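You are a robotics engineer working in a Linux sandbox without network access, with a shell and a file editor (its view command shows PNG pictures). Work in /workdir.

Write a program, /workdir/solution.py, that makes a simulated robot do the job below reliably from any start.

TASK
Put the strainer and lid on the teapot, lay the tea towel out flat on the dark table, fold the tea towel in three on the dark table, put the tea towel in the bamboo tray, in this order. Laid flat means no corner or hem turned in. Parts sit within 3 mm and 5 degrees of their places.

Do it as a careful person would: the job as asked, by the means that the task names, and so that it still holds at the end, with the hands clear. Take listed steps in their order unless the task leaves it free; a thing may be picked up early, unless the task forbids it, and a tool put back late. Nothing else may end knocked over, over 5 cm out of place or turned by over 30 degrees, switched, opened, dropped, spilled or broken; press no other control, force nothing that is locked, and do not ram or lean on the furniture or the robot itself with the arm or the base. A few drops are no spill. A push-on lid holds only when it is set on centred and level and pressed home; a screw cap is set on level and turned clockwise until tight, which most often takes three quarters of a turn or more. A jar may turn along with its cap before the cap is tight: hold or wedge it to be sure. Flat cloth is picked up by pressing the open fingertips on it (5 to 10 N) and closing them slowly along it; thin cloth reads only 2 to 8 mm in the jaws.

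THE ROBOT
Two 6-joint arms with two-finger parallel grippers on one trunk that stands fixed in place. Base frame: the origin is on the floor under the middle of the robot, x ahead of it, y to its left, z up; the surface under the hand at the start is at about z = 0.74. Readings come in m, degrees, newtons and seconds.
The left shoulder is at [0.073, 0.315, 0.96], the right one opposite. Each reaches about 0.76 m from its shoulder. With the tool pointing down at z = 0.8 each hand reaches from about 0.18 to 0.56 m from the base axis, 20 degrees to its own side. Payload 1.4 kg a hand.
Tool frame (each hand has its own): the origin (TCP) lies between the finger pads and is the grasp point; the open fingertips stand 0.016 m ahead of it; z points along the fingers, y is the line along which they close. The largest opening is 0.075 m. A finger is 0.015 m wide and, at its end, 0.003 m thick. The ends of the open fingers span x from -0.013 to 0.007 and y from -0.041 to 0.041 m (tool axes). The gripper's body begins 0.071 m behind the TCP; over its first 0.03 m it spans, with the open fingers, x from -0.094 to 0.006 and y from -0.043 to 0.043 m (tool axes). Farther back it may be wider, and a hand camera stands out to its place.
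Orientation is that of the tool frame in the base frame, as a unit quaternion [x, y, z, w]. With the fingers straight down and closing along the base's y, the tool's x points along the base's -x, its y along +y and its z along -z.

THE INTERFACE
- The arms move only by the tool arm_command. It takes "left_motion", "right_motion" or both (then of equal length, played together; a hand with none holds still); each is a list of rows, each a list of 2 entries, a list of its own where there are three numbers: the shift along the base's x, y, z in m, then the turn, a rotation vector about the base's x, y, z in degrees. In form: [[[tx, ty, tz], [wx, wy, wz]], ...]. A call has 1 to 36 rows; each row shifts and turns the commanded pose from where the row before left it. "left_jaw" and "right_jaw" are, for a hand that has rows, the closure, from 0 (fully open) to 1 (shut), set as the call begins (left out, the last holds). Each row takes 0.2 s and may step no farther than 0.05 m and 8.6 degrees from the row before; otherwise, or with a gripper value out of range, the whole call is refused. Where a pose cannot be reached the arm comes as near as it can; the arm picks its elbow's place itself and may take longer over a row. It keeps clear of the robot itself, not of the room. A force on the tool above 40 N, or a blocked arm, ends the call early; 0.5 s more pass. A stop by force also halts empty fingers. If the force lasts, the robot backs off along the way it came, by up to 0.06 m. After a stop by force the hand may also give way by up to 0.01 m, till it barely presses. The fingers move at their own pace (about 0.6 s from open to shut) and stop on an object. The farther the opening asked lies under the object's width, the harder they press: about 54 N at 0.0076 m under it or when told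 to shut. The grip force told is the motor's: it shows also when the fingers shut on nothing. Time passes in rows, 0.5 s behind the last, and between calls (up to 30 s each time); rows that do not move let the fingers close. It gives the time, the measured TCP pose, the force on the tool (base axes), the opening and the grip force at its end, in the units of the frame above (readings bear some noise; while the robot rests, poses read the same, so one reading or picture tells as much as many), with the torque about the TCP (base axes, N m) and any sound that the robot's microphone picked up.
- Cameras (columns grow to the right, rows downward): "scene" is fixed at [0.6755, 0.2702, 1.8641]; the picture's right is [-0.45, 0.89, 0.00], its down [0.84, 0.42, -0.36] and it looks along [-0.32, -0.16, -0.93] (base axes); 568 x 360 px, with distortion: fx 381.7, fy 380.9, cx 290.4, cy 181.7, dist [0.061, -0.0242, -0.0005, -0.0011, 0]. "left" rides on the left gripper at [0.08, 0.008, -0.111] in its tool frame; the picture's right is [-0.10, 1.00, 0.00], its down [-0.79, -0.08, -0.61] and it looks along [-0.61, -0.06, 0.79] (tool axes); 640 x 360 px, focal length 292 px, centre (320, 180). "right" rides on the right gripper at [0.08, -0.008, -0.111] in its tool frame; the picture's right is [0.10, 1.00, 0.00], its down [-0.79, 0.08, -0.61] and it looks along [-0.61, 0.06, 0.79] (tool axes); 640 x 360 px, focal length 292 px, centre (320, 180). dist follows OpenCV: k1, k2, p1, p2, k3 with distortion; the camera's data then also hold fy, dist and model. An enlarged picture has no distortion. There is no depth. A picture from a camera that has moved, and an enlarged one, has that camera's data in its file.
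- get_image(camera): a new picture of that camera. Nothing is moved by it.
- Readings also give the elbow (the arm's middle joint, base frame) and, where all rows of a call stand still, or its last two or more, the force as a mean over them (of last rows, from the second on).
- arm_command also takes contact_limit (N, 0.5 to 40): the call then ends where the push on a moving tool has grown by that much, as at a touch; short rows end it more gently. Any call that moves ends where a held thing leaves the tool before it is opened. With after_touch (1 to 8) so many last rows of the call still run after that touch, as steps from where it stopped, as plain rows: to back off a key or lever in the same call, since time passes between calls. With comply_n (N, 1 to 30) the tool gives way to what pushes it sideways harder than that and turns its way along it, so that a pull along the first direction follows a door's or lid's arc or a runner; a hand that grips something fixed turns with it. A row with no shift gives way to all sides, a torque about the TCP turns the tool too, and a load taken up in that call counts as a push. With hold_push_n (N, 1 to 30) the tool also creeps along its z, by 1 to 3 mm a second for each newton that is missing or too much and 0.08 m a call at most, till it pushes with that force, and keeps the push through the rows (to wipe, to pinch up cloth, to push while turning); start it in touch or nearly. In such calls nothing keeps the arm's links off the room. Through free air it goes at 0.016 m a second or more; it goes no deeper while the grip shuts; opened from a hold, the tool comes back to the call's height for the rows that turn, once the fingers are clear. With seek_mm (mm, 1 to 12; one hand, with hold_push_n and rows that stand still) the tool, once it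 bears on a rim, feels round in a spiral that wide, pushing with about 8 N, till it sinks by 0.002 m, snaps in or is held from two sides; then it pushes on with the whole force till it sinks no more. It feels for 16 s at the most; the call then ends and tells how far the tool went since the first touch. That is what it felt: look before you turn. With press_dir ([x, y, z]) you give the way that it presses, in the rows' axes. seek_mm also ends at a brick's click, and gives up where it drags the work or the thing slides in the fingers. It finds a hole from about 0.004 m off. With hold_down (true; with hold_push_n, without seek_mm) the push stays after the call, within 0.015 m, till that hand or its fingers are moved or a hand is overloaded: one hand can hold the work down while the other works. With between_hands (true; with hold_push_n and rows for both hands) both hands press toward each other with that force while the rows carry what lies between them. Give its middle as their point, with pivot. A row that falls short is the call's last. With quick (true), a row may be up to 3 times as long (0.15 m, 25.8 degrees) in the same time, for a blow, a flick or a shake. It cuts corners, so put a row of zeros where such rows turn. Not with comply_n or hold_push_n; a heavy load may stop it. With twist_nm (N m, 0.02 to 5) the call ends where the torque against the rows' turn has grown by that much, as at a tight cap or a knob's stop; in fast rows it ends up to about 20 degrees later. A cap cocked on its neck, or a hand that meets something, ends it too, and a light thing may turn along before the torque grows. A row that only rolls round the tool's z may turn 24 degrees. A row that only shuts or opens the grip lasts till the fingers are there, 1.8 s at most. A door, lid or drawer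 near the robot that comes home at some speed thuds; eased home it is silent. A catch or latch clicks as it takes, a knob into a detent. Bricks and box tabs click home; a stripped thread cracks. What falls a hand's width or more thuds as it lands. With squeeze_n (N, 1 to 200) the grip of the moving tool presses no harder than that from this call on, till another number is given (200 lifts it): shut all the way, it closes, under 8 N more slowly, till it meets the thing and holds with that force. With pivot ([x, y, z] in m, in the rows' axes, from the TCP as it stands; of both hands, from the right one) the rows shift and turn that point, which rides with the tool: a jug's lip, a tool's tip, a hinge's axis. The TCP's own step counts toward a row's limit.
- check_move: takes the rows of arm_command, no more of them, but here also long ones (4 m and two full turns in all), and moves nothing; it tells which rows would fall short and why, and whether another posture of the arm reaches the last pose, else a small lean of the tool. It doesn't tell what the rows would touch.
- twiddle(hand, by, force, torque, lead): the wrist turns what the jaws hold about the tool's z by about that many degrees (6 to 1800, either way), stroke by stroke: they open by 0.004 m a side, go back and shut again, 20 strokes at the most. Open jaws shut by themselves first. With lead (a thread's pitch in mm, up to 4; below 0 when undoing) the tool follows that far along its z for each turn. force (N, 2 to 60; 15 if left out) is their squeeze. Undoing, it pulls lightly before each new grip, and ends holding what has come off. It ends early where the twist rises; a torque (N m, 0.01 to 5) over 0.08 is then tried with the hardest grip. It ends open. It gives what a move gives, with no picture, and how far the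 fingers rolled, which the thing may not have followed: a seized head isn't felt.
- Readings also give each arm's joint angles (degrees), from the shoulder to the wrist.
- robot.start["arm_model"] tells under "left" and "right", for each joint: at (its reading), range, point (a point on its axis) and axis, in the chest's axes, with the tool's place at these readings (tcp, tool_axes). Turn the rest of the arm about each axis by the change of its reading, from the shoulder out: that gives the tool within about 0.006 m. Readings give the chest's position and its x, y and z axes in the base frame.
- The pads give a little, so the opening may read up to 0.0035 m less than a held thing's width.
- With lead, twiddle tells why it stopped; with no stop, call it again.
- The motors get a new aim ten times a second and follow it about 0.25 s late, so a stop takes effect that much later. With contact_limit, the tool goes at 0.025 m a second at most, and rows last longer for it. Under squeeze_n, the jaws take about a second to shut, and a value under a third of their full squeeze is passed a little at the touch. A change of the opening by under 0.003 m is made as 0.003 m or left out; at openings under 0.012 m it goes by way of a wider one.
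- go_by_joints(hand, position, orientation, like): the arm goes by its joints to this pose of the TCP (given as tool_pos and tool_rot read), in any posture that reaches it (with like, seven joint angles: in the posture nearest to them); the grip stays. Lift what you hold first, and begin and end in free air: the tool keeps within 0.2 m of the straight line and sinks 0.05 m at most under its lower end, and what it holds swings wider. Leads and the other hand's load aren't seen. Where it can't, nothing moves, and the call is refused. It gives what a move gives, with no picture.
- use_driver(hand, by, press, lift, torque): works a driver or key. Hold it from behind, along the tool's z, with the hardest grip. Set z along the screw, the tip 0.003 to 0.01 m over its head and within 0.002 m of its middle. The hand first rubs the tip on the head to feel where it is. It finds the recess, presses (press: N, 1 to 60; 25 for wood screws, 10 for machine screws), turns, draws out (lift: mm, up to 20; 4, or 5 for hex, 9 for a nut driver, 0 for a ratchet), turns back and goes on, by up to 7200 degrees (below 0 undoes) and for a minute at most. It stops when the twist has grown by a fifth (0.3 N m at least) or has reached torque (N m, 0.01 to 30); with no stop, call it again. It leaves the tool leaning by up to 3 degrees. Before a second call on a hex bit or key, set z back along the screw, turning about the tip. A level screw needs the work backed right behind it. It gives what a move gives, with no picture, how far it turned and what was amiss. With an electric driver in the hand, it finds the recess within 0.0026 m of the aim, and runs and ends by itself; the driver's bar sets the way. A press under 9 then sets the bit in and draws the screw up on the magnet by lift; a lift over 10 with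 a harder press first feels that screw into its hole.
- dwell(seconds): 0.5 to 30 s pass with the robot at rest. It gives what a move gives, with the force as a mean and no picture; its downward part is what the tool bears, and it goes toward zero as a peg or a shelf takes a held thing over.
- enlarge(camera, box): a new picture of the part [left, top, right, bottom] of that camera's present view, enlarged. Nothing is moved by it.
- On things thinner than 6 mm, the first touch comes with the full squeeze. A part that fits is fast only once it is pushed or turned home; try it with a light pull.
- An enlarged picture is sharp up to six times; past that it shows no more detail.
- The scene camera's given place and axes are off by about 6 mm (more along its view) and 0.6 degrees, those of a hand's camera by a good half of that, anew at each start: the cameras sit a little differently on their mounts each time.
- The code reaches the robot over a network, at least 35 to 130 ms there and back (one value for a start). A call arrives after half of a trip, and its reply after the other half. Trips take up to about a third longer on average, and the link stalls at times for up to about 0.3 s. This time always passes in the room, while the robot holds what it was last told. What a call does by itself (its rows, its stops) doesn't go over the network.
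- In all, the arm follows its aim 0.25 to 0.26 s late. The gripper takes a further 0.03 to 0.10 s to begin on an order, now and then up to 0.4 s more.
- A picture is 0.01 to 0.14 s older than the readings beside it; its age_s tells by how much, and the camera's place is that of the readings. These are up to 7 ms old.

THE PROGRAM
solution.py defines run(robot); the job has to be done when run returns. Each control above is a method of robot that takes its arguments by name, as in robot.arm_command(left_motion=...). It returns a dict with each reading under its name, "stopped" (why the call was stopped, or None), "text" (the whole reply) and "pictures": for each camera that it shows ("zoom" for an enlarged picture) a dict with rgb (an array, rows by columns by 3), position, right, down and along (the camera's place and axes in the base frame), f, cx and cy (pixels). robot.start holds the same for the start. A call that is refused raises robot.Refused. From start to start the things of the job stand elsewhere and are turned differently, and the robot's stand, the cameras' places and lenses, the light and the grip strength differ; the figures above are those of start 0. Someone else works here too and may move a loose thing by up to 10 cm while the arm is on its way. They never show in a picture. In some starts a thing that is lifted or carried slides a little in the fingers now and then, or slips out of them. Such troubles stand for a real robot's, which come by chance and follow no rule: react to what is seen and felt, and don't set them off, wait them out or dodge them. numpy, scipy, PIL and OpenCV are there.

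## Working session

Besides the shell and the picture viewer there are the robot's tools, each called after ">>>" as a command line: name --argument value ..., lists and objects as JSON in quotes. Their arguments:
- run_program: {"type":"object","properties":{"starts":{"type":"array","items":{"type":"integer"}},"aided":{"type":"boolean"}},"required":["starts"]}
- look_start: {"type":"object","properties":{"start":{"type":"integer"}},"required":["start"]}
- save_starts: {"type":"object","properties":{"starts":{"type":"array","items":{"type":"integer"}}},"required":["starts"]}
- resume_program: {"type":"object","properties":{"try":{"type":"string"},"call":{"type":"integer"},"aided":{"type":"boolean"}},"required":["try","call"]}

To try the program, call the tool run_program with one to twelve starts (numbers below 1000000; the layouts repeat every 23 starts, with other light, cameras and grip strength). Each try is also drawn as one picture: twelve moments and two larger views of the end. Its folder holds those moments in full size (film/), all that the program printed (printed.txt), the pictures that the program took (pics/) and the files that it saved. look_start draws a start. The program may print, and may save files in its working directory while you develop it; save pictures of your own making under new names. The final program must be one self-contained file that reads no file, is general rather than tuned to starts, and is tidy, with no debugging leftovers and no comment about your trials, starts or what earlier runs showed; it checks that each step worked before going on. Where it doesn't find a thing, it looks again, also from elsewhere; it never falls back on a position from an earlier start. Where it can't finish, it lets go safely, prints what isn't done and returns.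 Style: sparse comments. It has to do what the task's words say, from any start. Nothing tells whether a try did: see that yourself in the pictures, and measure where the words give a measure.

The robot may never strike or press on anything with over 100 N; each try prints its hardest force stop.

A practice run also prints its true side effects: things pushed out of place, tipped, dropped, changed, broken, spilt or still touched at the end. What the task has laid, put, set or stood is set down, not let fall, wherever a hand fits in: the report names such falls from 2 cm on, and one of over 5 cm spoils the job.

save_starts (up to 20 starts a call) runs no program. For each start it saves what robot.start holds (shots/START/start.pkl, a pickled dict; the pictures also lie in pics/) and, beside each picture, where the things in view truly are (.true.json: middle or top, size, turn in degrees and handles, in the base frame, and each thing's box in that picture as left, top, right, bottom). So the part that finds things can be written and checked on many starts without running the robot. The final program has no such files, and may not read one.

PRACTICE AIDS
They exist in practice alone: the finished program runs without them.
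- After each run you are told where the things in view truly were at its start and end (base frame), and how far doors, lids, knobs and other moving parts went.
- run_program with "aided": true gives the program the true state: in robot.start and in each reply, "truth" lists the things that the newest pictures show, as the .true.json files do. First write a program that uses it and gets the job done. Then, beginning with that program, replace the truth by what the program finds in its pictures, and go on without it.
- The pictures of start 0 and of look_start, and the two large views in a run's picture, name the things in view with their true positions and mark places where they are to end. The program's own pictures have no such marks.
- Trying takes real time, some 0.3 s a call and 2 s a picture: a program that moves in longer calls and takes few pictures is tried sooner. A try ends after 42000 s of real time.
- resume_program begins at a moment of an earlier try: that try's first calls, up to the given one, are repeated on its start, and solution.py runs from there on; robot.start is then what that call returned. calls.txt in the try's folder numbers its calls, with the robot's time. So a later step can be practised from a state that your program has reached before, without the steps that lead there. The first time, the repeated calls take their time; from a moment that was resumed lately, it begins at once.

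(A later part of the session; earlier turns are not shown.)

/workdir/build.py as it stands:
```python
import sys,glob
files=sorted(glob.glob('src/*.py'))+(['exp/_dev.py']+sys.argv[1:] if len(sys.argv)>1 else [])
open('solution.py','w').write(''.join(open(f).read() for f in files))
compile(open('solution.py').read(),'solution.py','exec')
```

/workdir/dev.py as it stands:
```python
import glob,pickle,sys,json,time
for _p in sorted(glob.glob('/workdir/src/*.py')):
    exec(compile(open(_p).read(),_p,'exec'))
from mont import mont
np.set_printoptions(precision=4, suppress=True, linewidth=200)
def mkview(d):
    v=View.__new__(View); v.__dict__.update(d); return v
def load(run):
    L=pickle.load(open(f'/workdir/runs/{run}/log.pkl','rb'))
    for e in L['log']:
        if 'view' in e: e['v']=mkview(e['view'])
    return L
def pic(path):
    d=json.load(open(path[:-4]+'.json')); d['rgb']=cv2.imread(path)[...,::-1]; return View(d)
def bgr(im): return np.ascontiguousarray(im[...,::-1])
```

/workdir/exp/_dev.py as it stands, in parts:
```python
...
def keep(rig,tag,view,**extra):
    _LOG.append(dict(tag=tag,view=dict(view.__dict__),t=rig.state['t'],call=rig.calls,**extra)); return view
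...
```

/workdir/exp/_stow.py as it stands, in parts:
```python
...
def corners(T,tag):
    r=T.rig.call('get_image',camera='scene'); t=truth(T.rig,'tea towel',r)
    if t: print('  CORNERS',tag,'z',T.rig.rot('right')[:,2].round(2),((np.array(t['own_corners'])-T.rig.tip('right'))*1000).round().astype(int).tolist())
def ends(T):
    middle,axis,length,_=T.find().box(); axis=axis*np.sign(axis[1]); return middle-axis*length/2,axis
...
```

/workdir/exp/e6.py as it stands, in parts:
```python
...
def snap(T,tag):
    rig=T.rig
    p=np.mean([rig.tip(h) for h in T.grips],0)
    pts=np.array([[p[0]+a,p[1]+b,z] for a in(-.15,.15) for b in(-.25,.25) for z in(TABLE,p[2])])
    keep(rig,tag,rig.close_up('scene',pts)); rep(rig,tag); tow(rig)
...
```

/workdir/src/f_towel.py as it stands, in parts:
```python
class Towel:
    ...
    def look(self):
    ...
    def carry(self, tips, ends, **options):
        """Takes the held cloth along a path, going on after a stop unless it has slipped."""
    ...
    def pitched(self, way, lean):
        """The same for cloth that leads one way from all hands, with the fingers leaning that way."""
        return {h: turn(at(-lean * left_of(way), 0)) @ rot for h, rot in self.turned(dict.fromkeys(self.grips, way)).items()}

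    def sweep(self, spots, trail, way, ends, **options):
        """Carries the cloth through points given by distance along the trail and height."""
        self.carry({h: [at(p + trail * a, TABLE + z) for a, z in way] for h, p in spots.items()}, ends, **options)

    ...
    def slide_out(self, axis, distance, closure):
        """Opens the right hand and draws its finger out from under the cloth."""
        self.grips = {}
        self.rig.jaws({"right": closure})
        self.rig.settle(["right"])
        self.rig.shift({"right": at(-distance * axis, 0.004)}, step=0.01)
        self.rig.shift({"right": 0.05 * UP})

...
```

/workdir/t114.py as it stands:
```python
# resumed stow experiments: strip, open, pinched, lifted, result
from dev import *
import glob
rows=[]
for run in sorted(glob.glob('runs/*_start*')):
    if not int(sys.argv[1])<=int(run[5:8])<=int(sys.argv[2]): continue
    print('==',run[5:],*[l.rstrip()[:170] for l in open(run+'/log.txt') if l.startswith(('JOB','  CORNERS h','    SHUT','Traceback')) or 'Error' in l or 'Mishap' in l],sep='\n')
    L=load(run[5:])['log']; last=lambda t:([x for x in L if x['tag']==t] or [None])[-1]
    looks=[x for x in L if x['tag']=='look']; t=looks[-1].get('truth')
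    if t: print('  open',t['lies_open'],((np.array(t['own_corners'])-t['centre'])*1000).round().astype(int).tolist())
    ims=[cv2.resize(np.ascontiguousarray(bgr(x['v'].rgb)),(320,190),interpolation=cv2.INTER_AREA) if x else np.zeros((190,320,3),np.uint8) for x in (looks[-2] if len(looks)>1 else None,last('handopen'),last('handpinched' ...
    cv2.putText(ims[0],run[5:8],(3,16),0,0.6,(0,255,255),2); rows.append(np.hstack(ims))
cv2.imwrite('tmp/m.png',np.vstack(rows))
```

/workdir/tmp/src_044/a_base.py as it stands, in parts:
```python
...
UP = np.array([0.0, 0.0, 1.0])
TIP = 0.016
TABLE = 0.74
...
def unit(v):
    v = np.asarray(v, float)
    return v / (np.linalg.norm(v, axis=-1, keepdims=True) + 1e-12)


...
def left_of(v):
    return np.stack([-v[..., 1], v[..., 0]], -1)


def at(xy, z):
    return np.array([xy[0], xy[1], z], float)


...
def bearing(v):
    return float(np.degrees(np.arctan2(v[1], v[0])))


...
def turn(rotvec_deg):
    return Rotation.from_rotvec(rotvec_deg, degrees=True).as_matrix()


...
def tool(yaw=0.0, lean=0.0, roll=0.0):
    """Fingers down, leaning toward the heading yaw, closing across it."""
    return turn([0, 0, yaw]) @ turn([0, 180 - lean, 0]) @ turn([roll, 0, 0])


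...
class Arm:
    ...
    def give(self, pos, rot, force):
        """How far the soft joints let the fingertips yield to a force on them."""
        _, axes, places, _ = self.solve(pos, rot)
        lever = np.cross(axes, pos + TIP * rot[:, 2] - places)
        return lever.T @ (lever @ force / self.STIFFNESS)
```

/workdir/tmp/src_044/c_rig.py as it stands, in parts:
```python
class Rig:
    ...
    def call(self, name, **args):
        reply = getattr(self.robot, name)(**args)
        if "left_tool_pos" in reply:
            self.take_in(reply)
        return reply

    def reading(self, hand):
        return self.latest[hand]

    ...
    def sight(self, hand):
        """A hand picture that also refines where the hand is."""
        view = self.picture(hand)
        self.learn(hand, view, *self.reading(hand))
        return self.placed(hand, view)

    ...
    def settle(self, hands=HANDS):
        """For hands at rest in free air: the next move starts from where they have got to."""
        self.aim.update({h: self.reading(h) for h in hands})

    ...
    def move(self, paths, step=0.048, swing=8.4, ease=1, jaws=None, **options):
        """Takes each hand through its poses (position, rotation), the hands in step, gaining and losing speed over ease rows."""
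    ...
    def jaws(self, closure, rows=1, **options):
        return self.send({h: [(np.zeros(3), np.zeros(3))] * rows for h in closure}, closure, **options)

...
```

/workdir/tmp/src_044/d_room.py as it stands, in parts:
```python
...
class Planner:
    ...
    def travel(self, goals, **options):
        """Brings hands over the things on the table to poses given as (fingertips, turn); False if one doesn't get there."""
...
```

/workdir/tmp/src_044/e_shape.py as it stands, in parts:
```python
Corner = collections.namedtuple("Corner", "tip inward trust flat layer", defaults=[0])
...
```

>>> resume_program --try "runs/044_start397" --call 141 --aided true

```text
start 397: the program ran to its end; ended at 251 s after 29 calls; force stops 0; side effects: none; picture: runs/055_start397/film.png
truly, at the start (base frame, m): teapot middle [0.551, 0.25, 0.778], turned -115.0 degrees; tea strainer middle [0.41, 0.204, 0.77], turned -121.0 degrees; teapot lid middle [0.278, 0.028, 0.757], turned -2.0 degrees; tea towel middle [0.39, -0.185, 0.761], its own corners [[0.338, -0.085, 0.741], [0.353, -0.181, 0.741], [0.499, -0.245, 0.741], [0.372, -0.233, 0.783]], 18% lying open; dark table top [0.485, -0.1, 0.74], turned -90.0 degrees; towel tray top [0.41, -0.46, 0.746], turned -90.0 degrees; bamboo tray middle [0.41, -0.46, 0.751], turned -90.0 degrees
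truly, at the end (base frame, m): teapot middle [0.551, 0.25, 0.778], turned -115.0 degrees; tea strainer middle [0.551, 0.249, 0.796], turned -111.0 degrees; teapot lid middle [0.551, 0.249, 0.836], turned 19.0 degrees; tea towel middle [0.47, -0.47, 0.755], its own corners [[0.654, -0.376, 0.746], [0.495, -0.407, 0.76], [0.301, -0.391, 0.754], [0.586, -0.425, 0.77]], 40% lying open; dark table top [0.485, -0.1, 0.74], turned -90.0 degrees; towel tray top [0.41, -0.46, 0.746], turned -90.0 degrees; bamboo tray middle [0.41, -0.46, 0.751], turned -90.0 degrees
```

```bash
cd /workdir; python3 t114.py 50 60
```

```text
==
050_start397
JOB 0 ('044_start397', 'pinch0', {'inset': 0.027, 'closure': 0.5}) 20:18:10
    SHUT r z=0.737 F=8 lean=1 open=37 w=3.7 (27, 0, 0.5, False)
  CORNERS hung z [ 0.75 -0.11 -0.66] [[44, 8, -310], [28, 37, -196], [-39, 43, -18], [51, -3, -262]]
  open 0.36 [[177, 25, 36], [-4, 39, -8], [-158, 85, -4], [126, 36, 2]]
==
051_start397
JOB 1 ('044_start397', 'ridge', {}) 20:20:11
    SHUT r z=0.739 F=10 lean=2 open=37 w=2.0 (12, 90, 0.5, False)
    SHUT r z=0.759 F=5 lean=44 open=60 w=4.0 (12, 90, 0.5, False)
  CORNERS hung z [ 0.8  -0.07 -0.6 ] [[10, -82, -238], [3, -25, -52], [-38, 28, -20], [55, 25, -238]]
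  open 0.32 [[151, -65, -5], [-77, -5, -2], [-148, 59, 11], [145, 49, 5]]
==
052_start397
JOB 2 ('044_start397', 'plain', {'tilts': (8, 12, 45), 'first': 0.012, 'force': 2}) 20:22:43
    SHUT r z=0.759 F=7 lean=44 open=60 w=3.7
  CORNERS hung z [ 0.76 -0.1  -0.65] [[26, -71, -253], [-19, -26, -64], [-43, 46, 2], [39, 30, -247]]
  open 0.33 [[151, -52, -4], [-103, -17, -4], [-147, 57, 17], [146, 60, 2]]
==
053_start397
JOB 3 ('044_start397', 'plain', {'held': 0.1, 'tilts': (8, 12, 45), 'first': 0.012, 'force': 2}) 20:24:52
    SHUT r z=0.904 F=1 lean=15 open=60 w=0.0
  CORNERS hung z [ 0.76 -0.11 -0.65] [[-106, 571, -313], [-102, 277, -313], [-231, 286, -289], [-242, 572, -305]]
  open 0.35 [[68, 144, -3], [72, -150, -3], [-57, -141, 21], [-68, 145, 5]]
==
054_start397
JOB 4 ('044_start397', 'plain', {'held': 0.11, 'side': 0.062, 'across': -0.055, 'first': 0.015}) 20:26:13
    SHUT r z=0.761 F=4 lean=44 open=60 w=3.3
  CORNERS hung z [ 0.76 -0.11 -0.64] [[23, -48, -267], [-46, -26, -46], [-27, 36, 26], [30, 67, -247]]
  open 0.33 [[153, -48, -3], [-98, -23, -3], [-140, 34, 34], [139, 86, 3]]
==
055_start397
JOB 5 ('044_start397', 'plain', {'tilts': (65, 65, 60), 'force': 2}) 20:29:21
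    SHUT r z=0.765 F=7 lean=61 open=60 w=1.9
  CORNERS hung z [ 0.8  -0.05 -0.59] [[18, 101, -303], [26, 41, -207], [-37, 49, -15], [47, 16, -284]]
  open 0.4 [[184, 94, -9], [25, 63, 5], [-169, 79, -1], [116, 45, 15]]
```

View /workdir/tmp/m.png

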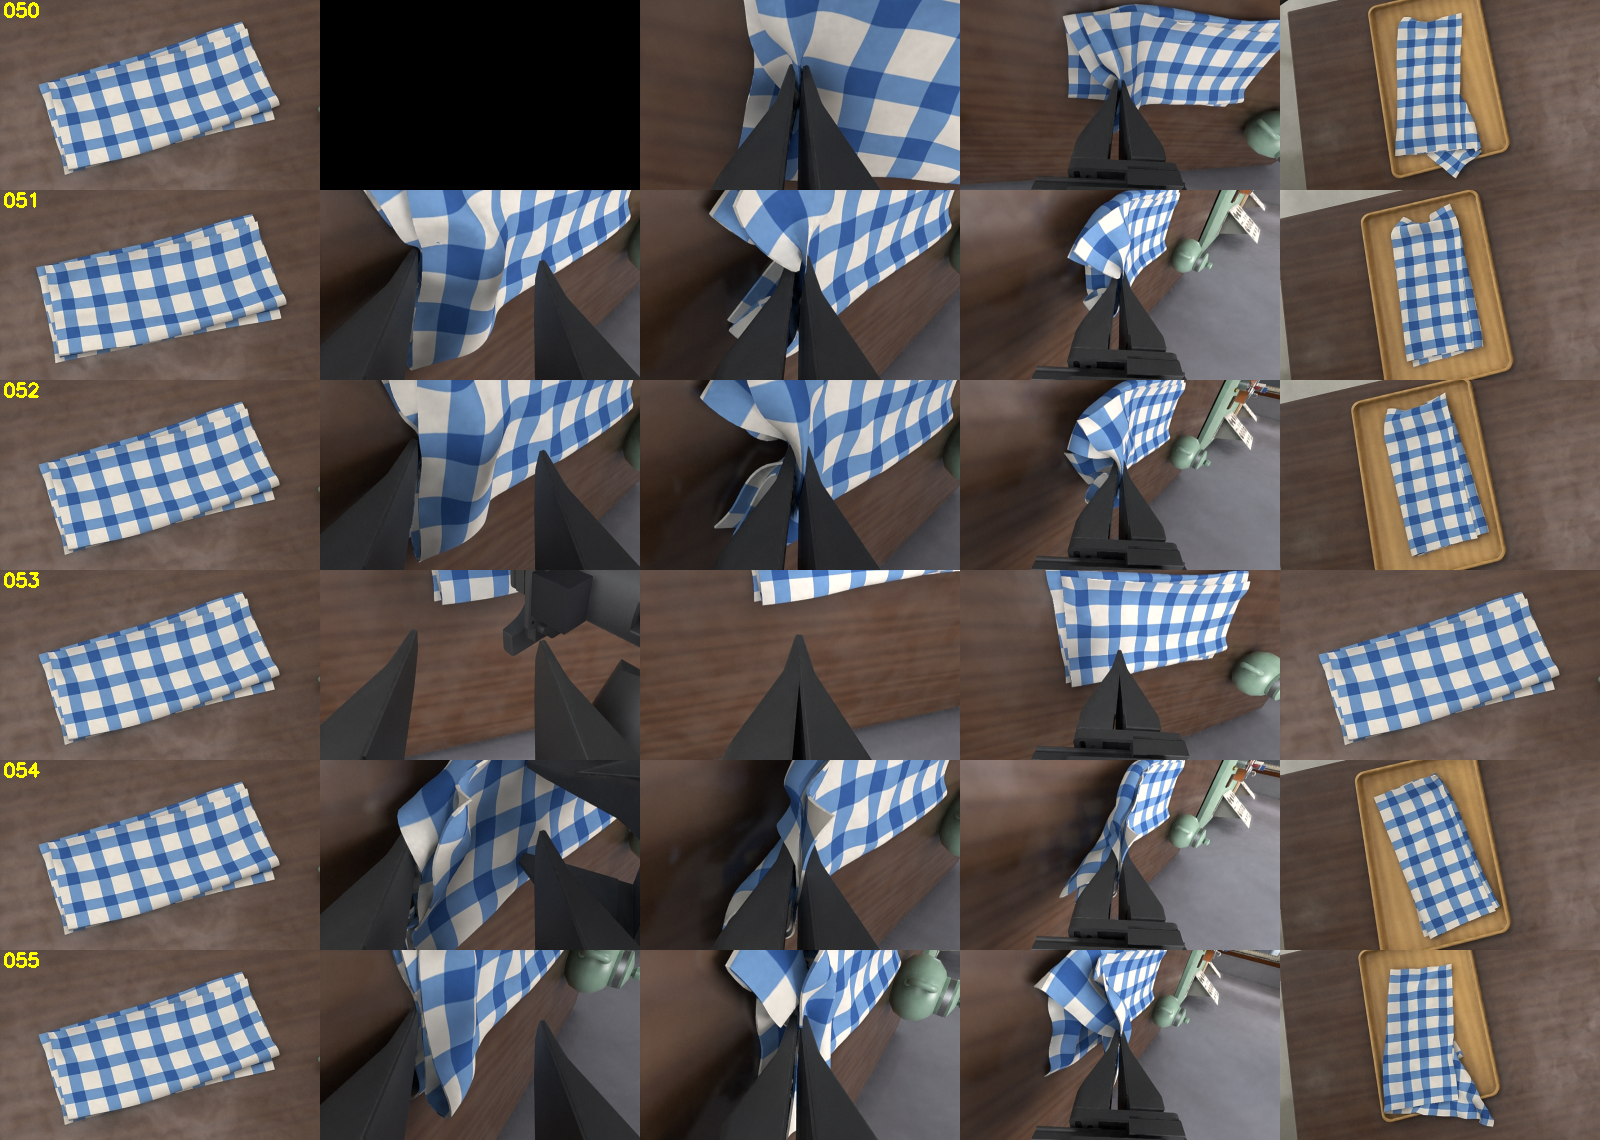

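```bash
cd /workdir; cat >> exp/_stow.py <<'E'
def scoop3(T,end,axis,path,air=(),force=2,back=.014,closure=.2,tilt=8):
    rig,hand=T.rig,'right'; level=tool(bearing(axis)-90)
    def pose(along,z,tilt):
        rot=turn(at(-tilt*left_of(axis),0))@level
        pos=at(end+along*axis,TABLE+z)+rot@[0,(0.003+.0375*(1-closure))*np.sign(rot[2,1]),-TIP]
        return pos-rig.arms[hand].give(pos,rot,UP*force*(z<0)),rot
    t=tilt; pos,rot=pose(-back,0.09,t)
    T.planner.travel({hand:(pos+TIP*rot[:,2],rot)},jaws={hand:closure}); rig.sight(hand)
    rig.move({hand:[pose(-back,0.026,t)]},step=0.04); rig.settle([hand])
    rig.move({hand:[pose(-back,0,t),pose(-back,-0.006,t)]},step=0.008)
    low=-0.006-np.clip(0.007-(rig.reading(hand)[0][2]-rig.aim[hand][0][2]),0,0.006)
    rig.move({hand:[pose(-back,low,t)]+[pose(a,low,t) for a,t in path]},step=0.005,swing=4,hold_push_n=force,press_dir=[0,0,-1])
    if air: rig.move({hand:[pose(a,z,t) for a,z,t in air]},step=0.005,swing=4)
    keep(rig,'handopen',rig.look(hand,[160,90,480,270]))
    rig.jaws({hand:1},rows=2); rig.settle([hand])
    T.grips,T.corners={hand:level},{hand:Corner(end,axis,1,False)}
WAYS=[[(.32,.275),(.24,.22),(.12,.125),(.04,.045),(0,.011)],[(.32,.275),(.24,.22),(.1,.14),(-.012,.08),(-.008,.04),(0,.011)],[(.32,.275),(.24,.22),(.1,.15),(-.025,.09),(-.02,.055),(.008,.011)]]
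def carry2(T,end,axis,way=0,pitch=45,last=0,back=.108):
    centre,trail,_=T.room.tray; top,spots=end+0.09*axis+[0.03,0],{'right':centre-back*trail}
    T.snap('pinched')
    T.sweep({'right':end},axis,[(0.03,0.08),(0.07,0.2)],T.pitched(axis,15),step=0.035); keep(T.rig,'handlift',T.rig.look('right'))
    T.carry({'right':[at(top,TABLE+0.33)]},T.pitched(unit(top-T.rig.arms['right'].base),pitch),step=0.035)
    T.sweep(spots,trail,[(.32,.315)],T.pitched(trail,pitch))
    T.rig.call('dwell',seconds=0.8); T.snap('hung'); corners(T,'hung')
    T.sweep(spots,trail,WAYS[way],T.pitched(trail,last),step=.03); corners(T,'hlaid')
    T.slide_out(trail,0.02,0.7)
def third(T,path,lay={},**k):
    end,axis=ends(T); scoop3(T,end,axis,path,**k); carry2(T,end,axis,**lay)
E
cat > exp/e28.py <<'E'
FIRST=56; S='044_start397'
JOBS=[(S,'third',dict(path=[(.012,12),(.035,45)],lay=dict(way=1))),
 (S,'third',dict(path=[(.008,12),(.012,60),(.04,60)],lay=dict(way=1))),
 (S,'third',dict(path=[(.014,12)],air=[(.02,.004,35),(.026,.01,60),(.045,.006,60)],lay=dict(way=1))),
 (S,'third',dict(path=[(.012,15),(.035,45)],tilt=15,lay=dict(way=2))),
 (S,'third',dict(path=[(.008,12),(.012,45),(.028,45)],lay=dict(way=2))),
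 (S,'third',dict(path=[(.012,12),(.03,30)],lay=dict(way=2,last=20)))]
E
python3 build.py exp/_res.py exp/_stow.py exp/e28.py
```

```text
(no output)
```

>>> resume_program --try "runs/044_start397" --call 141 --aided true

```text
start 397: the program ran to its end; ended at 252 s after 28 calls; force stops 0; side effects: none; picture: runs/056_start397/film.png
truly, at the start (base frame, m): teapot middle [0.551, 0.25, 0.778], turned -115.0 degrees; tea strainer middle [0.41, 0.204, 0.77], turned -121.0 degrees; teapot lid middle [0.278, 0.028, 0.757], turned -2.0 degrees; tea towel middle [0.39, -0.185, 0.761], its own corners [[0.338, -0.085, 0.741], [0.353, -0.181, 0.741], [0.499, -0.245, 0.741], [0.372, -0.233, 0.783]], 18% lying open; dark table top [0.485, -0.1, 0.74], turned -90.0 degrees; towel tray top [0.41, -0.46, 0.746], turned -90.0 degrees; bamboo tray middle [0.41, -0.46, 0.751], turned -90.0 degrees
truly, at the end (base frame, m): teapot middle [0.551, 0.25, 0.778], turned -115.0 degrees; tea strainer middle [0.551, 0.249, 0.796], turned -111.0 degrees; teapot lid middle [0.551, 0.249, 0.836], turned 19.0 degrees; tea towel middle [0.419, -0.448, 0.753], its own corners [[0.592, -0.382, 0.77], [0.431, -0.396, 0.747], [0.245, -0.416, 0.747], [0.529, -0.399, 0.763]], 35% lying open; dark table top [0.485, -0.1, 0.74], turned -90.0 degrees; towel tray top [0.41, -0.46, 0.746], turned -90.0 degrees; bamboo tray middle [0.41, -0.46, 0.751], turned -90.0 degrees
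```

>>> resume_program --try "runs/044_start397" --call 141 --aided true

```text
start 397: the program ran to its end; ended at 248 s after 28 calls; force stops 0; side effects: none; picture: runs/057_start397/film.png
truly, at the start (base frame, m): teapot middle [0.551, 0.25, 0.778], turned -115.0 degrees; tea strainer middle [0.41, 0.204, 0.77], turned -121.0 degrees; teapot lid middle [0.278, 0.028, 0.757], turned -2.0 degrees; tea towel middle [0.39, -0.185, 0.761], its own corners [[0.338, -0.085, 0.741], [0.353, -0.181, 0.741], [0.499, -0.245, 0.741], [0.372, -0.233, 0.783]], 18% lying open; dark table top [0.485, -0.1, 0.74], turned -90.0 degrees; towel tray top [0.41, -0.46, 0.746], turned -90.0 degrees; bamboo tray middle [0.41, -0.46, 0.751], turned -90.0 degrees
truly, at the end (base frame, m): teapot middle [0.551, 0.25, 0.778], turned -115.0 degrees; tea strainer middle [0.551, 0.249, 0.796], turned -111.0 degrees; teapot lid middle [0.551, 0.249, 0.836], turned 19.0 degrees; tea towel middle [0.482, -0.428, 0.751], its own corners [[0.635, -0.257, 0.742], [0.594, -0.545, 0.763], [0.284, -0.392, 0.753], [0.571, -0.408, 0.762]], 48% lying open; dark table top [0.485, -0.1, 0.74], turned -90.0 degrees; towel tray top [0.41, -0.46, 0.746], turned -90.0 degrees; bamboo tray middle [0.41, -0.46, 0.751], turned -90.0 degrees
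```

>>> resume_program --try "runs/044_start397" --call 141 --aided true

```text
start 397: the program ran to its end; ended at 248 s after 29 calls; force stops 0; side effects: none; picture: runs/058_start397/film.png
truly, at the start (base frame, m): teapot middle [0.551, 0.25, 0.778], turned -115.0 degrees; tea strainer middle [0.41, 0.204, 0.77], turned -121.0 degrees; teapot lid middle [0.278, 0.028, 0.757], turned -2.0 degrees; tea towel middle [0.39, -0.185, 0.761], its own corners [[0.338, -0.085, 0.741], [0.353, -0.181, 0.741], [0.499, -0.245, 0.741], [0.372, -0.233, 0.783]], 18% lying open; dark table top [0.485, -0.1, 0.74], turned -90.0 degrees; towel tray top [0.41, -0.46, 0.746], turned -90.0 degrees; bamboo tray middle [0.41, -0.46, 0.751], turned -90.0 degrees
truly, at the end (base frame, m): teapot middle [0.551, 0.25, 0.778], turned -115.0 degrees; tea strainer middle [0.551, 0.249, 0.796], turned -111.0 degrees; teapot lid middle [0.551, 0.249, 0.836], turned 19.0 degrees; tea towel middle [0.412, -0.439, 0.751], its own corners [[0.588, -0.399, 0.763], [0.381, -0.415, 0.747], [0.258, -0.382, 0.763], [0.548, -0.393, 0.754]], 38% lying open; dark table top [0.485, -0.1, 0.74], turned -90.0 degrees; towel tray top [0.41, -0.46, 0.746], turned -90.0 degrees; bamboo tray middle [0.41, -0.46, 0.751], turned -90.0 degrees
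```

>>> resume_program --try "runs/044_start397" --call 141 --aided true

```text
start 397: the program ran to its end; ended at 251 s after 28 calls; force stops 0; side effects: none; picture: runs/059_start397/film.png
truly, at the start (base frame, m): teapot middle [0.551, 0.25, 0.778], turned -115.0 degrees; tea strainer middle [0.41, 0.204, 0.77], turned -121.0 degrees; teapot lid middle [0.278, 0.028, 0.757], turned -2.0 degrees; tea towel middle [0.39, -0.185, 0.761], its own corners [[0.338, -0.085, 0.741], [0.353, -0.181, 0.741], [0.499, -0.245, 0.741], [0.372, -0.233, 0.783]], 18% lying open; dark table top [0.485, -0.1, 0.74], turned -90.0 degrees; towel tray top [0.41, -0.46, 0.746], turned -90.0 degrees; bamboo tray middle [0.41, -0.46, 0.751], turned -90.0 degrees
truly, at the end (base frame, m): teapot middle [0.551, 0.25, 0.778], turned -115.0 degrees; tea strainer middle [0.551, 0.249, 0.796], turned -111.0 degrees; teapot lid middle [0.551, 0.249, 0.836], turned 19.0 degrees; tea towel middle [0.403, -0.453, 0.753], its own corners [[0.591, -0.404, 0.767], [0.418, -0.4, 0.747], [0.281, -0.384, 0.752], [0.51, -0.425, 0.754]], 35% lying open; dark table top [0.485, -0.1, 0.74], turned -90.0 degrees; towel tray top [0.41, -0.46, 0.746], turned -90.0 degrees; bamboo tray middle [0.41, -0.46, 0.751], turned -90.0 degrees
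```

>>> resume_program --try "runs/044_start397" --call 141 --aided true

```text
start 397: the program ran to its end; ended at 247 s after 28 calls; force stops 0; side effects: none; picture: runs/060_start397/film.png
truly, at the start (base frame, m): teapot middle [0.551, 0.25, 0.778], turned -115.0 degrees; tea strainer middle [0.41, 0.204, 0.77], turned -121.0 degrees; teapot lid middle [0.278, 0.028, 0.757], turned -2.0 degrees; tea towel middle [0.39, -0.185, 0.761], its own corners [[0.338, -0.085, 0.741], [0.353, -0.181, 0.741], [0.499, -0.245, 0.741], [0.372, -0.233, 0.783]], 18% lying open; dark table top [0.485, -0.1, 0.74], turned -90.0 degrees; towel tray top [0.41, -0.46, 0.746], turned -90.0 degrees; bamboo tray middle [0.41, -0.46, 0.751], turned -90.0 degrees
truly, at the end (base frame, m): teapot middle [0.551, 0.25, 0.778], turned -115.0 degrees; tea strainer middle [0.551, 0.249, 0.796], turned -111.0 degrees; teapot lid middle [0.551, 0.249, 0.836], turned 19.0 degrees; tea towel middle [0.409, -0.455, 0.752], its own corners [[0.588, -0.411, 0.76], [0.409, -0.408, 0.747], [0.279, -0.395, 0.752], [0.542, -0.412, 0.75]], 36% lying open; dark table top [0.485, -0.1, 0.74], turned -90.0 degrees; towel tray top [0.41, -0.46, 0.746], turned -90.0 degrees; bamboo tray middle [0.41, -0.46, 0.751], turned -90.0 degrees
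```

>>> resume_program --try "runs/044_start397" --call 141 --aided true

```text
start 397: the program ran to its end; ended at 246 s after 28 calls; force stops 0; side effects: none; picture: runs/061_start397/film.png
truly, at the start (base frame, m): teapot middle [0.551, 0.25, 0.778], turned -115.0 degrees; tea strainer middle [0.41, 0.204, 0.77], turned -121.0 degrees; teapot lid middle [0.278, 0.028, 0.757], turned -2.0 degrees; tea towel middle [0.39, -0.185, 0.761], its own corners [[0.338, -0.085, 0.741], [0.353, -0.181, 0.741], [0.499, -0.245, 0.741], [0.372, -0.233, 0.783]], 18% lying open; dark table top [0.485, -0.1, 0.74], turned -90.0 degrees; towel tray top [0.41, -0.46, 0.746], turned -90.0 degrees; bamboo tray middle [0.41, -0.46, 0.751], turned -90.0 degrees
truly, at the end (base frame, m): teapot middle [0.551, 0.25, 0.778], turned -115.0 degrees; tea strainer middle [0.551, 0.249, 0.796], turned -111.0 degrees; teapot lid middle [0.551, 0.249, 0.836], turned 19.0 degrees; tea towel middle [0.411, -0.443, 0.751], its own corners [[0.59, -0.388, 0.765], [0.395, -0.439, 0.747], [0.268, -0.379, 0.764], [0.543, -0.393, 0.757]], 36% lying open; dark table top [0.485, -0.1, 0.74], turned -90.0 degrees; towel tray top [0.41, -0.46, 0.746], turned -90.0 degrees; bamboo tray middle [0.41, -0.46, 0.751], turned -90.0 degrees
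```

```bash
cd /workdir; python3 t114.py 56 70 | grep -v "^==" | cut -c1-150
```

```text
056_start397
JOB 0 ('044_start397', 'third', {'path': [(0.012, 12), (0.035, 45)], 'lay': {'way': 1}}) 20:32:27
    SHUT r z=0.759 F=2 lean=44 open=60 w=2.9
  CORNERS hung z [ 0.76 -0.11 -0.64] [[28, 99, -309], [-7, 63, -179], [-33, 28, -28], [30, 37, -246]]
  CORNERS hlaid z [ 0.03  0.   -1.  ] [[295, 67, 15], [134, 53, -8], [-34, 32, 6], [232, 50, 9]]
  open 0.35 [[173, 66, 17], [12, 52, -6], [-174, 32, -6], [110, 49, 10]]
057_start397
JOB 1 ('044_start397', 'third', {'path': [(0.008, 12), (0.012, 60), (0.04, 60)], 'lay': {'way': 1}}) 20:34:25
    SHUT r z=0.765 F=2 lean=60 open=60 w=1.7
  CORNERS hung z [ 0.75 -0.11 -0.65] [[-28, 216, -308], [61, -65, -308], [-45, 28, -17], [40, 3, -292]]
  CORNERS hlaid z [ 0.01  0.   -1.  ] [[339, 193, -9], [298, -95, 12], [-12, 56, 5], [275, 42, 11]]
  open 0.48 [[153, 171, -9], [112, -117, 12], [-198, 36, 2], [89, 20, 11]]
058_start397
JOB 2 ('044_start397', 'third', {'path': [(0.014, 12)], 'air': [(0.02, 0.004, 35), (0.026, 0.01, 60), (0.045, 0.006, 60)], 'lay': {'way': 1}}) 20:35:5
    SHUT r z=0.770 F=-2 lean=59 open=60 w=2.4
  CORNERS hung z [ 0.75 -0.11 -0.65] [[13, 60, -313], [-7, 66, -155], [-30, 55, 10], [40, 46, -270]]
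  CORNERS hlaid z [ 0.01  0.   -1.  ] [[291, 52, 7], [84, 36, -9], [46, 19, 32], [251, 58, -2]]
  open 0.38 [[176, 40, 12], [-31, 24, -4], [-154, 57, 12], [136, 46, 3]]
059_start397
JOB 3 ('044_start397', 'third', {'path': [(0.012, 15), (0.035, 45)], 'tilt': 15, 'lay': {'way': 2}}) 20:38:01
    SHUT r z=0.760 F=4 lean=44 open=60 w=2.9
  CORNERS hung z [ 0.76 -0.11 -0.65] [[42, 74, -310], [-5, 57, -184], [-42, 42, -10], [27, 28, -252]]
  CORNERS hlaid z [ 0.  0. -1.] [[292, 44, 11], [119, 48, -9], [-16, 51, 27], [211, 22, -2]]
  open 0.35 [[188, 49, 14], [15, 53, -6], [-122, 69, -1], [107, 28, 1]]
060_start397
JOB 4 ('044_start397', 'third', {'path': [(0.008, 12), (0.012, 45), (0.028, 45)], 'lay': {'way': 2}}) 20:40:03
    SHUT r z=0.759 F=6 lean=44 open=60 w=2.2
  CORNERS hung z [ 0.76 -0.12 -0.64] [[37, 84, -312], [-5, 59, -179], [-15, 58, -6], [35, 32, -285]]
  CORNERS hlaid z [-0.   -0.01 -1.  ] [[288, 35, 11], [110, 40, -9], [-16, 42, 10], [245, 34, -7]]
  open 0.36 [[179, 44, 8], [0, 47, -5], [-130, 60, 0], [133, 43, -2]]
061_start397
JOB 5 ('044_start397', 'third', {'path': [(0.012, 12), (0.03, 30)], 'lay': {'way': 2, 'last': 20}}) 20:41:34
    SHUT r z=0.749 F=9 lean=26 open=60 w=2.3
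  CORNERS hung z [ 0.76 -0.08 -0.64] [[45, 98, -298], [-16, 58, -179], [-20, 60, -4], [42, 53, -282]]
  CORNERS hlaid z [ 0.05 -0.06 -1.  ] [[291, 62, 15], [98, 10, -5], [32, 44, 21], [245, 56, 5]]
  open 0.36 [[179, 55, 14], [-16, 4, -4], [-143, 64, 13], [132, 50, 6]]
```

View /workdir/tmp/m.png

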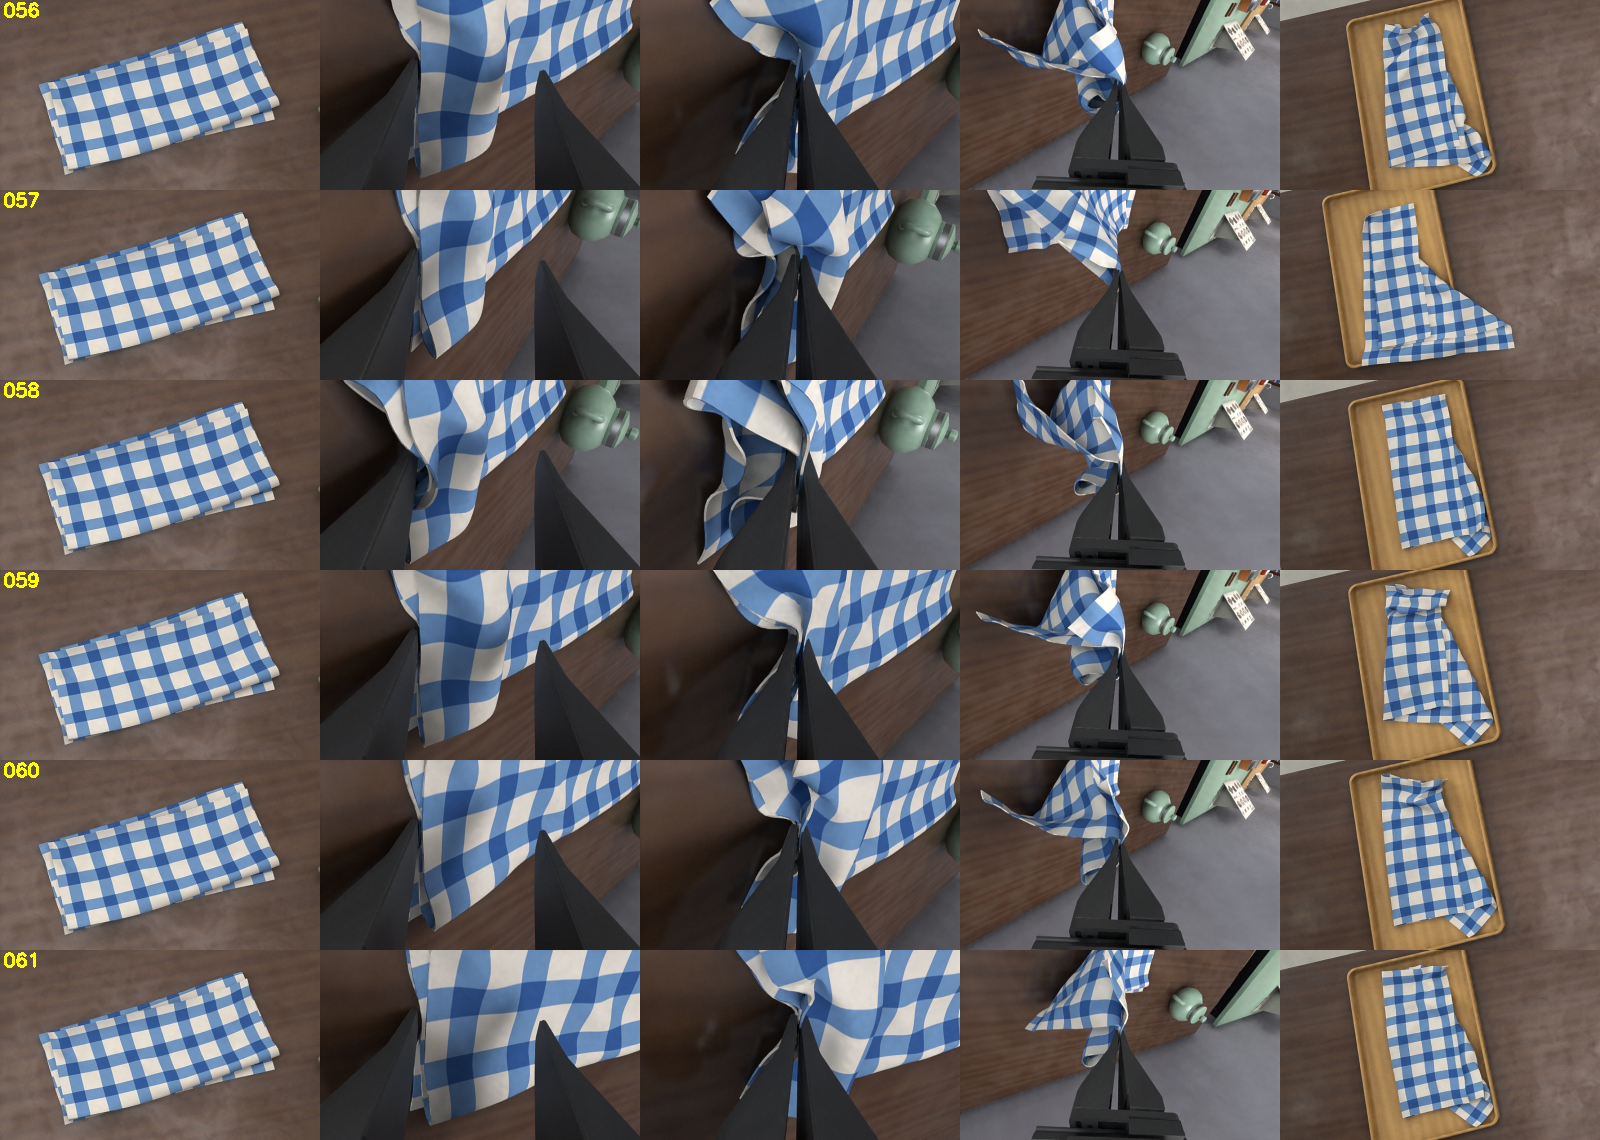

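```bash
cd /workdir; ls; ls src exp; wc -l src/*; cat build.py; cat src/z_run.py
```

```text
build.py
dev.py
ed.py
exp
lg.sh
mont.py
pics
runs
sheet.py
shots
solution.py
src
start0
t1.py
t10.py
t100.py
t101.py
t102.py
t103.py
t104.py
t105.py
t106.py
t107.py
t108.py
t109.py
t11.py
t110.py
t111.py
t112.py
t113.py
t114.py
t12.py
t13.py
t14.py
t15.py
t16.py
t17.py
t18.py
t19.py
t2.py
t20.py
t21.py
t22.py
t23.py
t24.py
t25.py
t26.py
t27.py
t28.py
t29.py
t3.py
t30.py
t31.py
t32.py
t33.py
t34.py
t35.py
t36.py
t37.py
t38.py
t39.py
t4.py
t40.py
t41.py
t42.py
t43.py
t44.py
t45.py
t46.py
t47.py
t48.py
t49.py
t5.py
t50.py
t51.py
t52.py
t53.py
t54.py
t55.py
t56.py
t57.py
t58.py
t59.py
t6.py
t60.py
t61.py
t62.py
t63.py
t64.py
t65.py
t66.py
t67.py
t68.py
t69.py
t7.py
t70.py
t71.py
t72.py
t73.py
t74.py
t75.py
t76.py
t77.py
t78.py
t79.py
t8.py
t80.py
t81.py
t82.py
t83.py
t84.py
t85.py
t86.py
t87.py
t88.py
t89.py
t9.py
t90.py
t91.py
t92.py
t93.py
t94.py
t95.py
t96.py
t97.py
t98.py
t99.py
t_ik.py
tags.py
tmp
exp:
_dev.py
_res.py
_scoop.py
_stow.py
e1.py
e10.py
e11.py
e12.py
e13.py
e14.py
e15.py
e16.py
e17.py
e18.py
e19.py
e2.py
e20.py
e21.py
e22.py
e23.py
e24.py
e25.py
e26.py
e27.py
e28.py
e3.py
e4.py
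e5.py
e6.py
e7.py
e8.py
e9.py

src:
a_base.py
b_see.py
c_rig.py
d_room.py
e_round.py
e_shape.py
f_teapot.py
f_towel.py
z_run.py
   211 src/a_base.py
   208 src/b_see.py
   190 src/c_rig.py
   227 src/d_room.py
   135 src/e_round.py
   185 src/e_shape.py
   327 src/f_teapot.py
   544 src/f_towel.py
    31 src/z_run.py
  2058 total
import sys,glob
files=sorted(glob.glob('src/*.py'))+(['exp/_dev.py']+sys.argv[1:] if len(sys.argv)>1 else [])
open('solution.py','w').write(''.join(open(f).read() for f in files))
compile(open('solution.py').read(),'solution.py','exec')


def look_round(rig, room):
    """Surveys the table, with the hands in other places until the teapot and the tray are both seen."""
    for way in range(6):
        rig.rise(way)
        room.survey(rig.look("scene"))
        if room.pot is not None and room.tray is not None:
            return
    raise Failure("the teapot or the tray is not to be seen")


def run(robot):
    rig, room = Rig(robot), Room()
    planner = Planner(rig, room)
    teapot, towel = Teapot(rig, room, planner), Towel(rig, room, planner)
    try:
        look_round(rig, room)
        rig.calibrate()
        teapot.close()
        towel.finish(1800)
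        if not teapot.still_closed():
            teapot.close()
            planner.park()
        print("Done: the teapot is closed and the folded tea towel lies in the tray.")
    except (Failure, Mishap, robot.Refused) as reason:
        with contextlib.suppress(Mishap, robot.Refused):
            teapot.put_down()
            towel.put_down()
        undone = [f"put the {part.name} on the teapot" for part in teapot.PARTS if part.name not in teapot.placed]
        print(f"Stopped: {str(reason) or 'a move went wrong'}. Not done:", "; ".join(undone + list(towel.STEPS[towel.stage:])))
```

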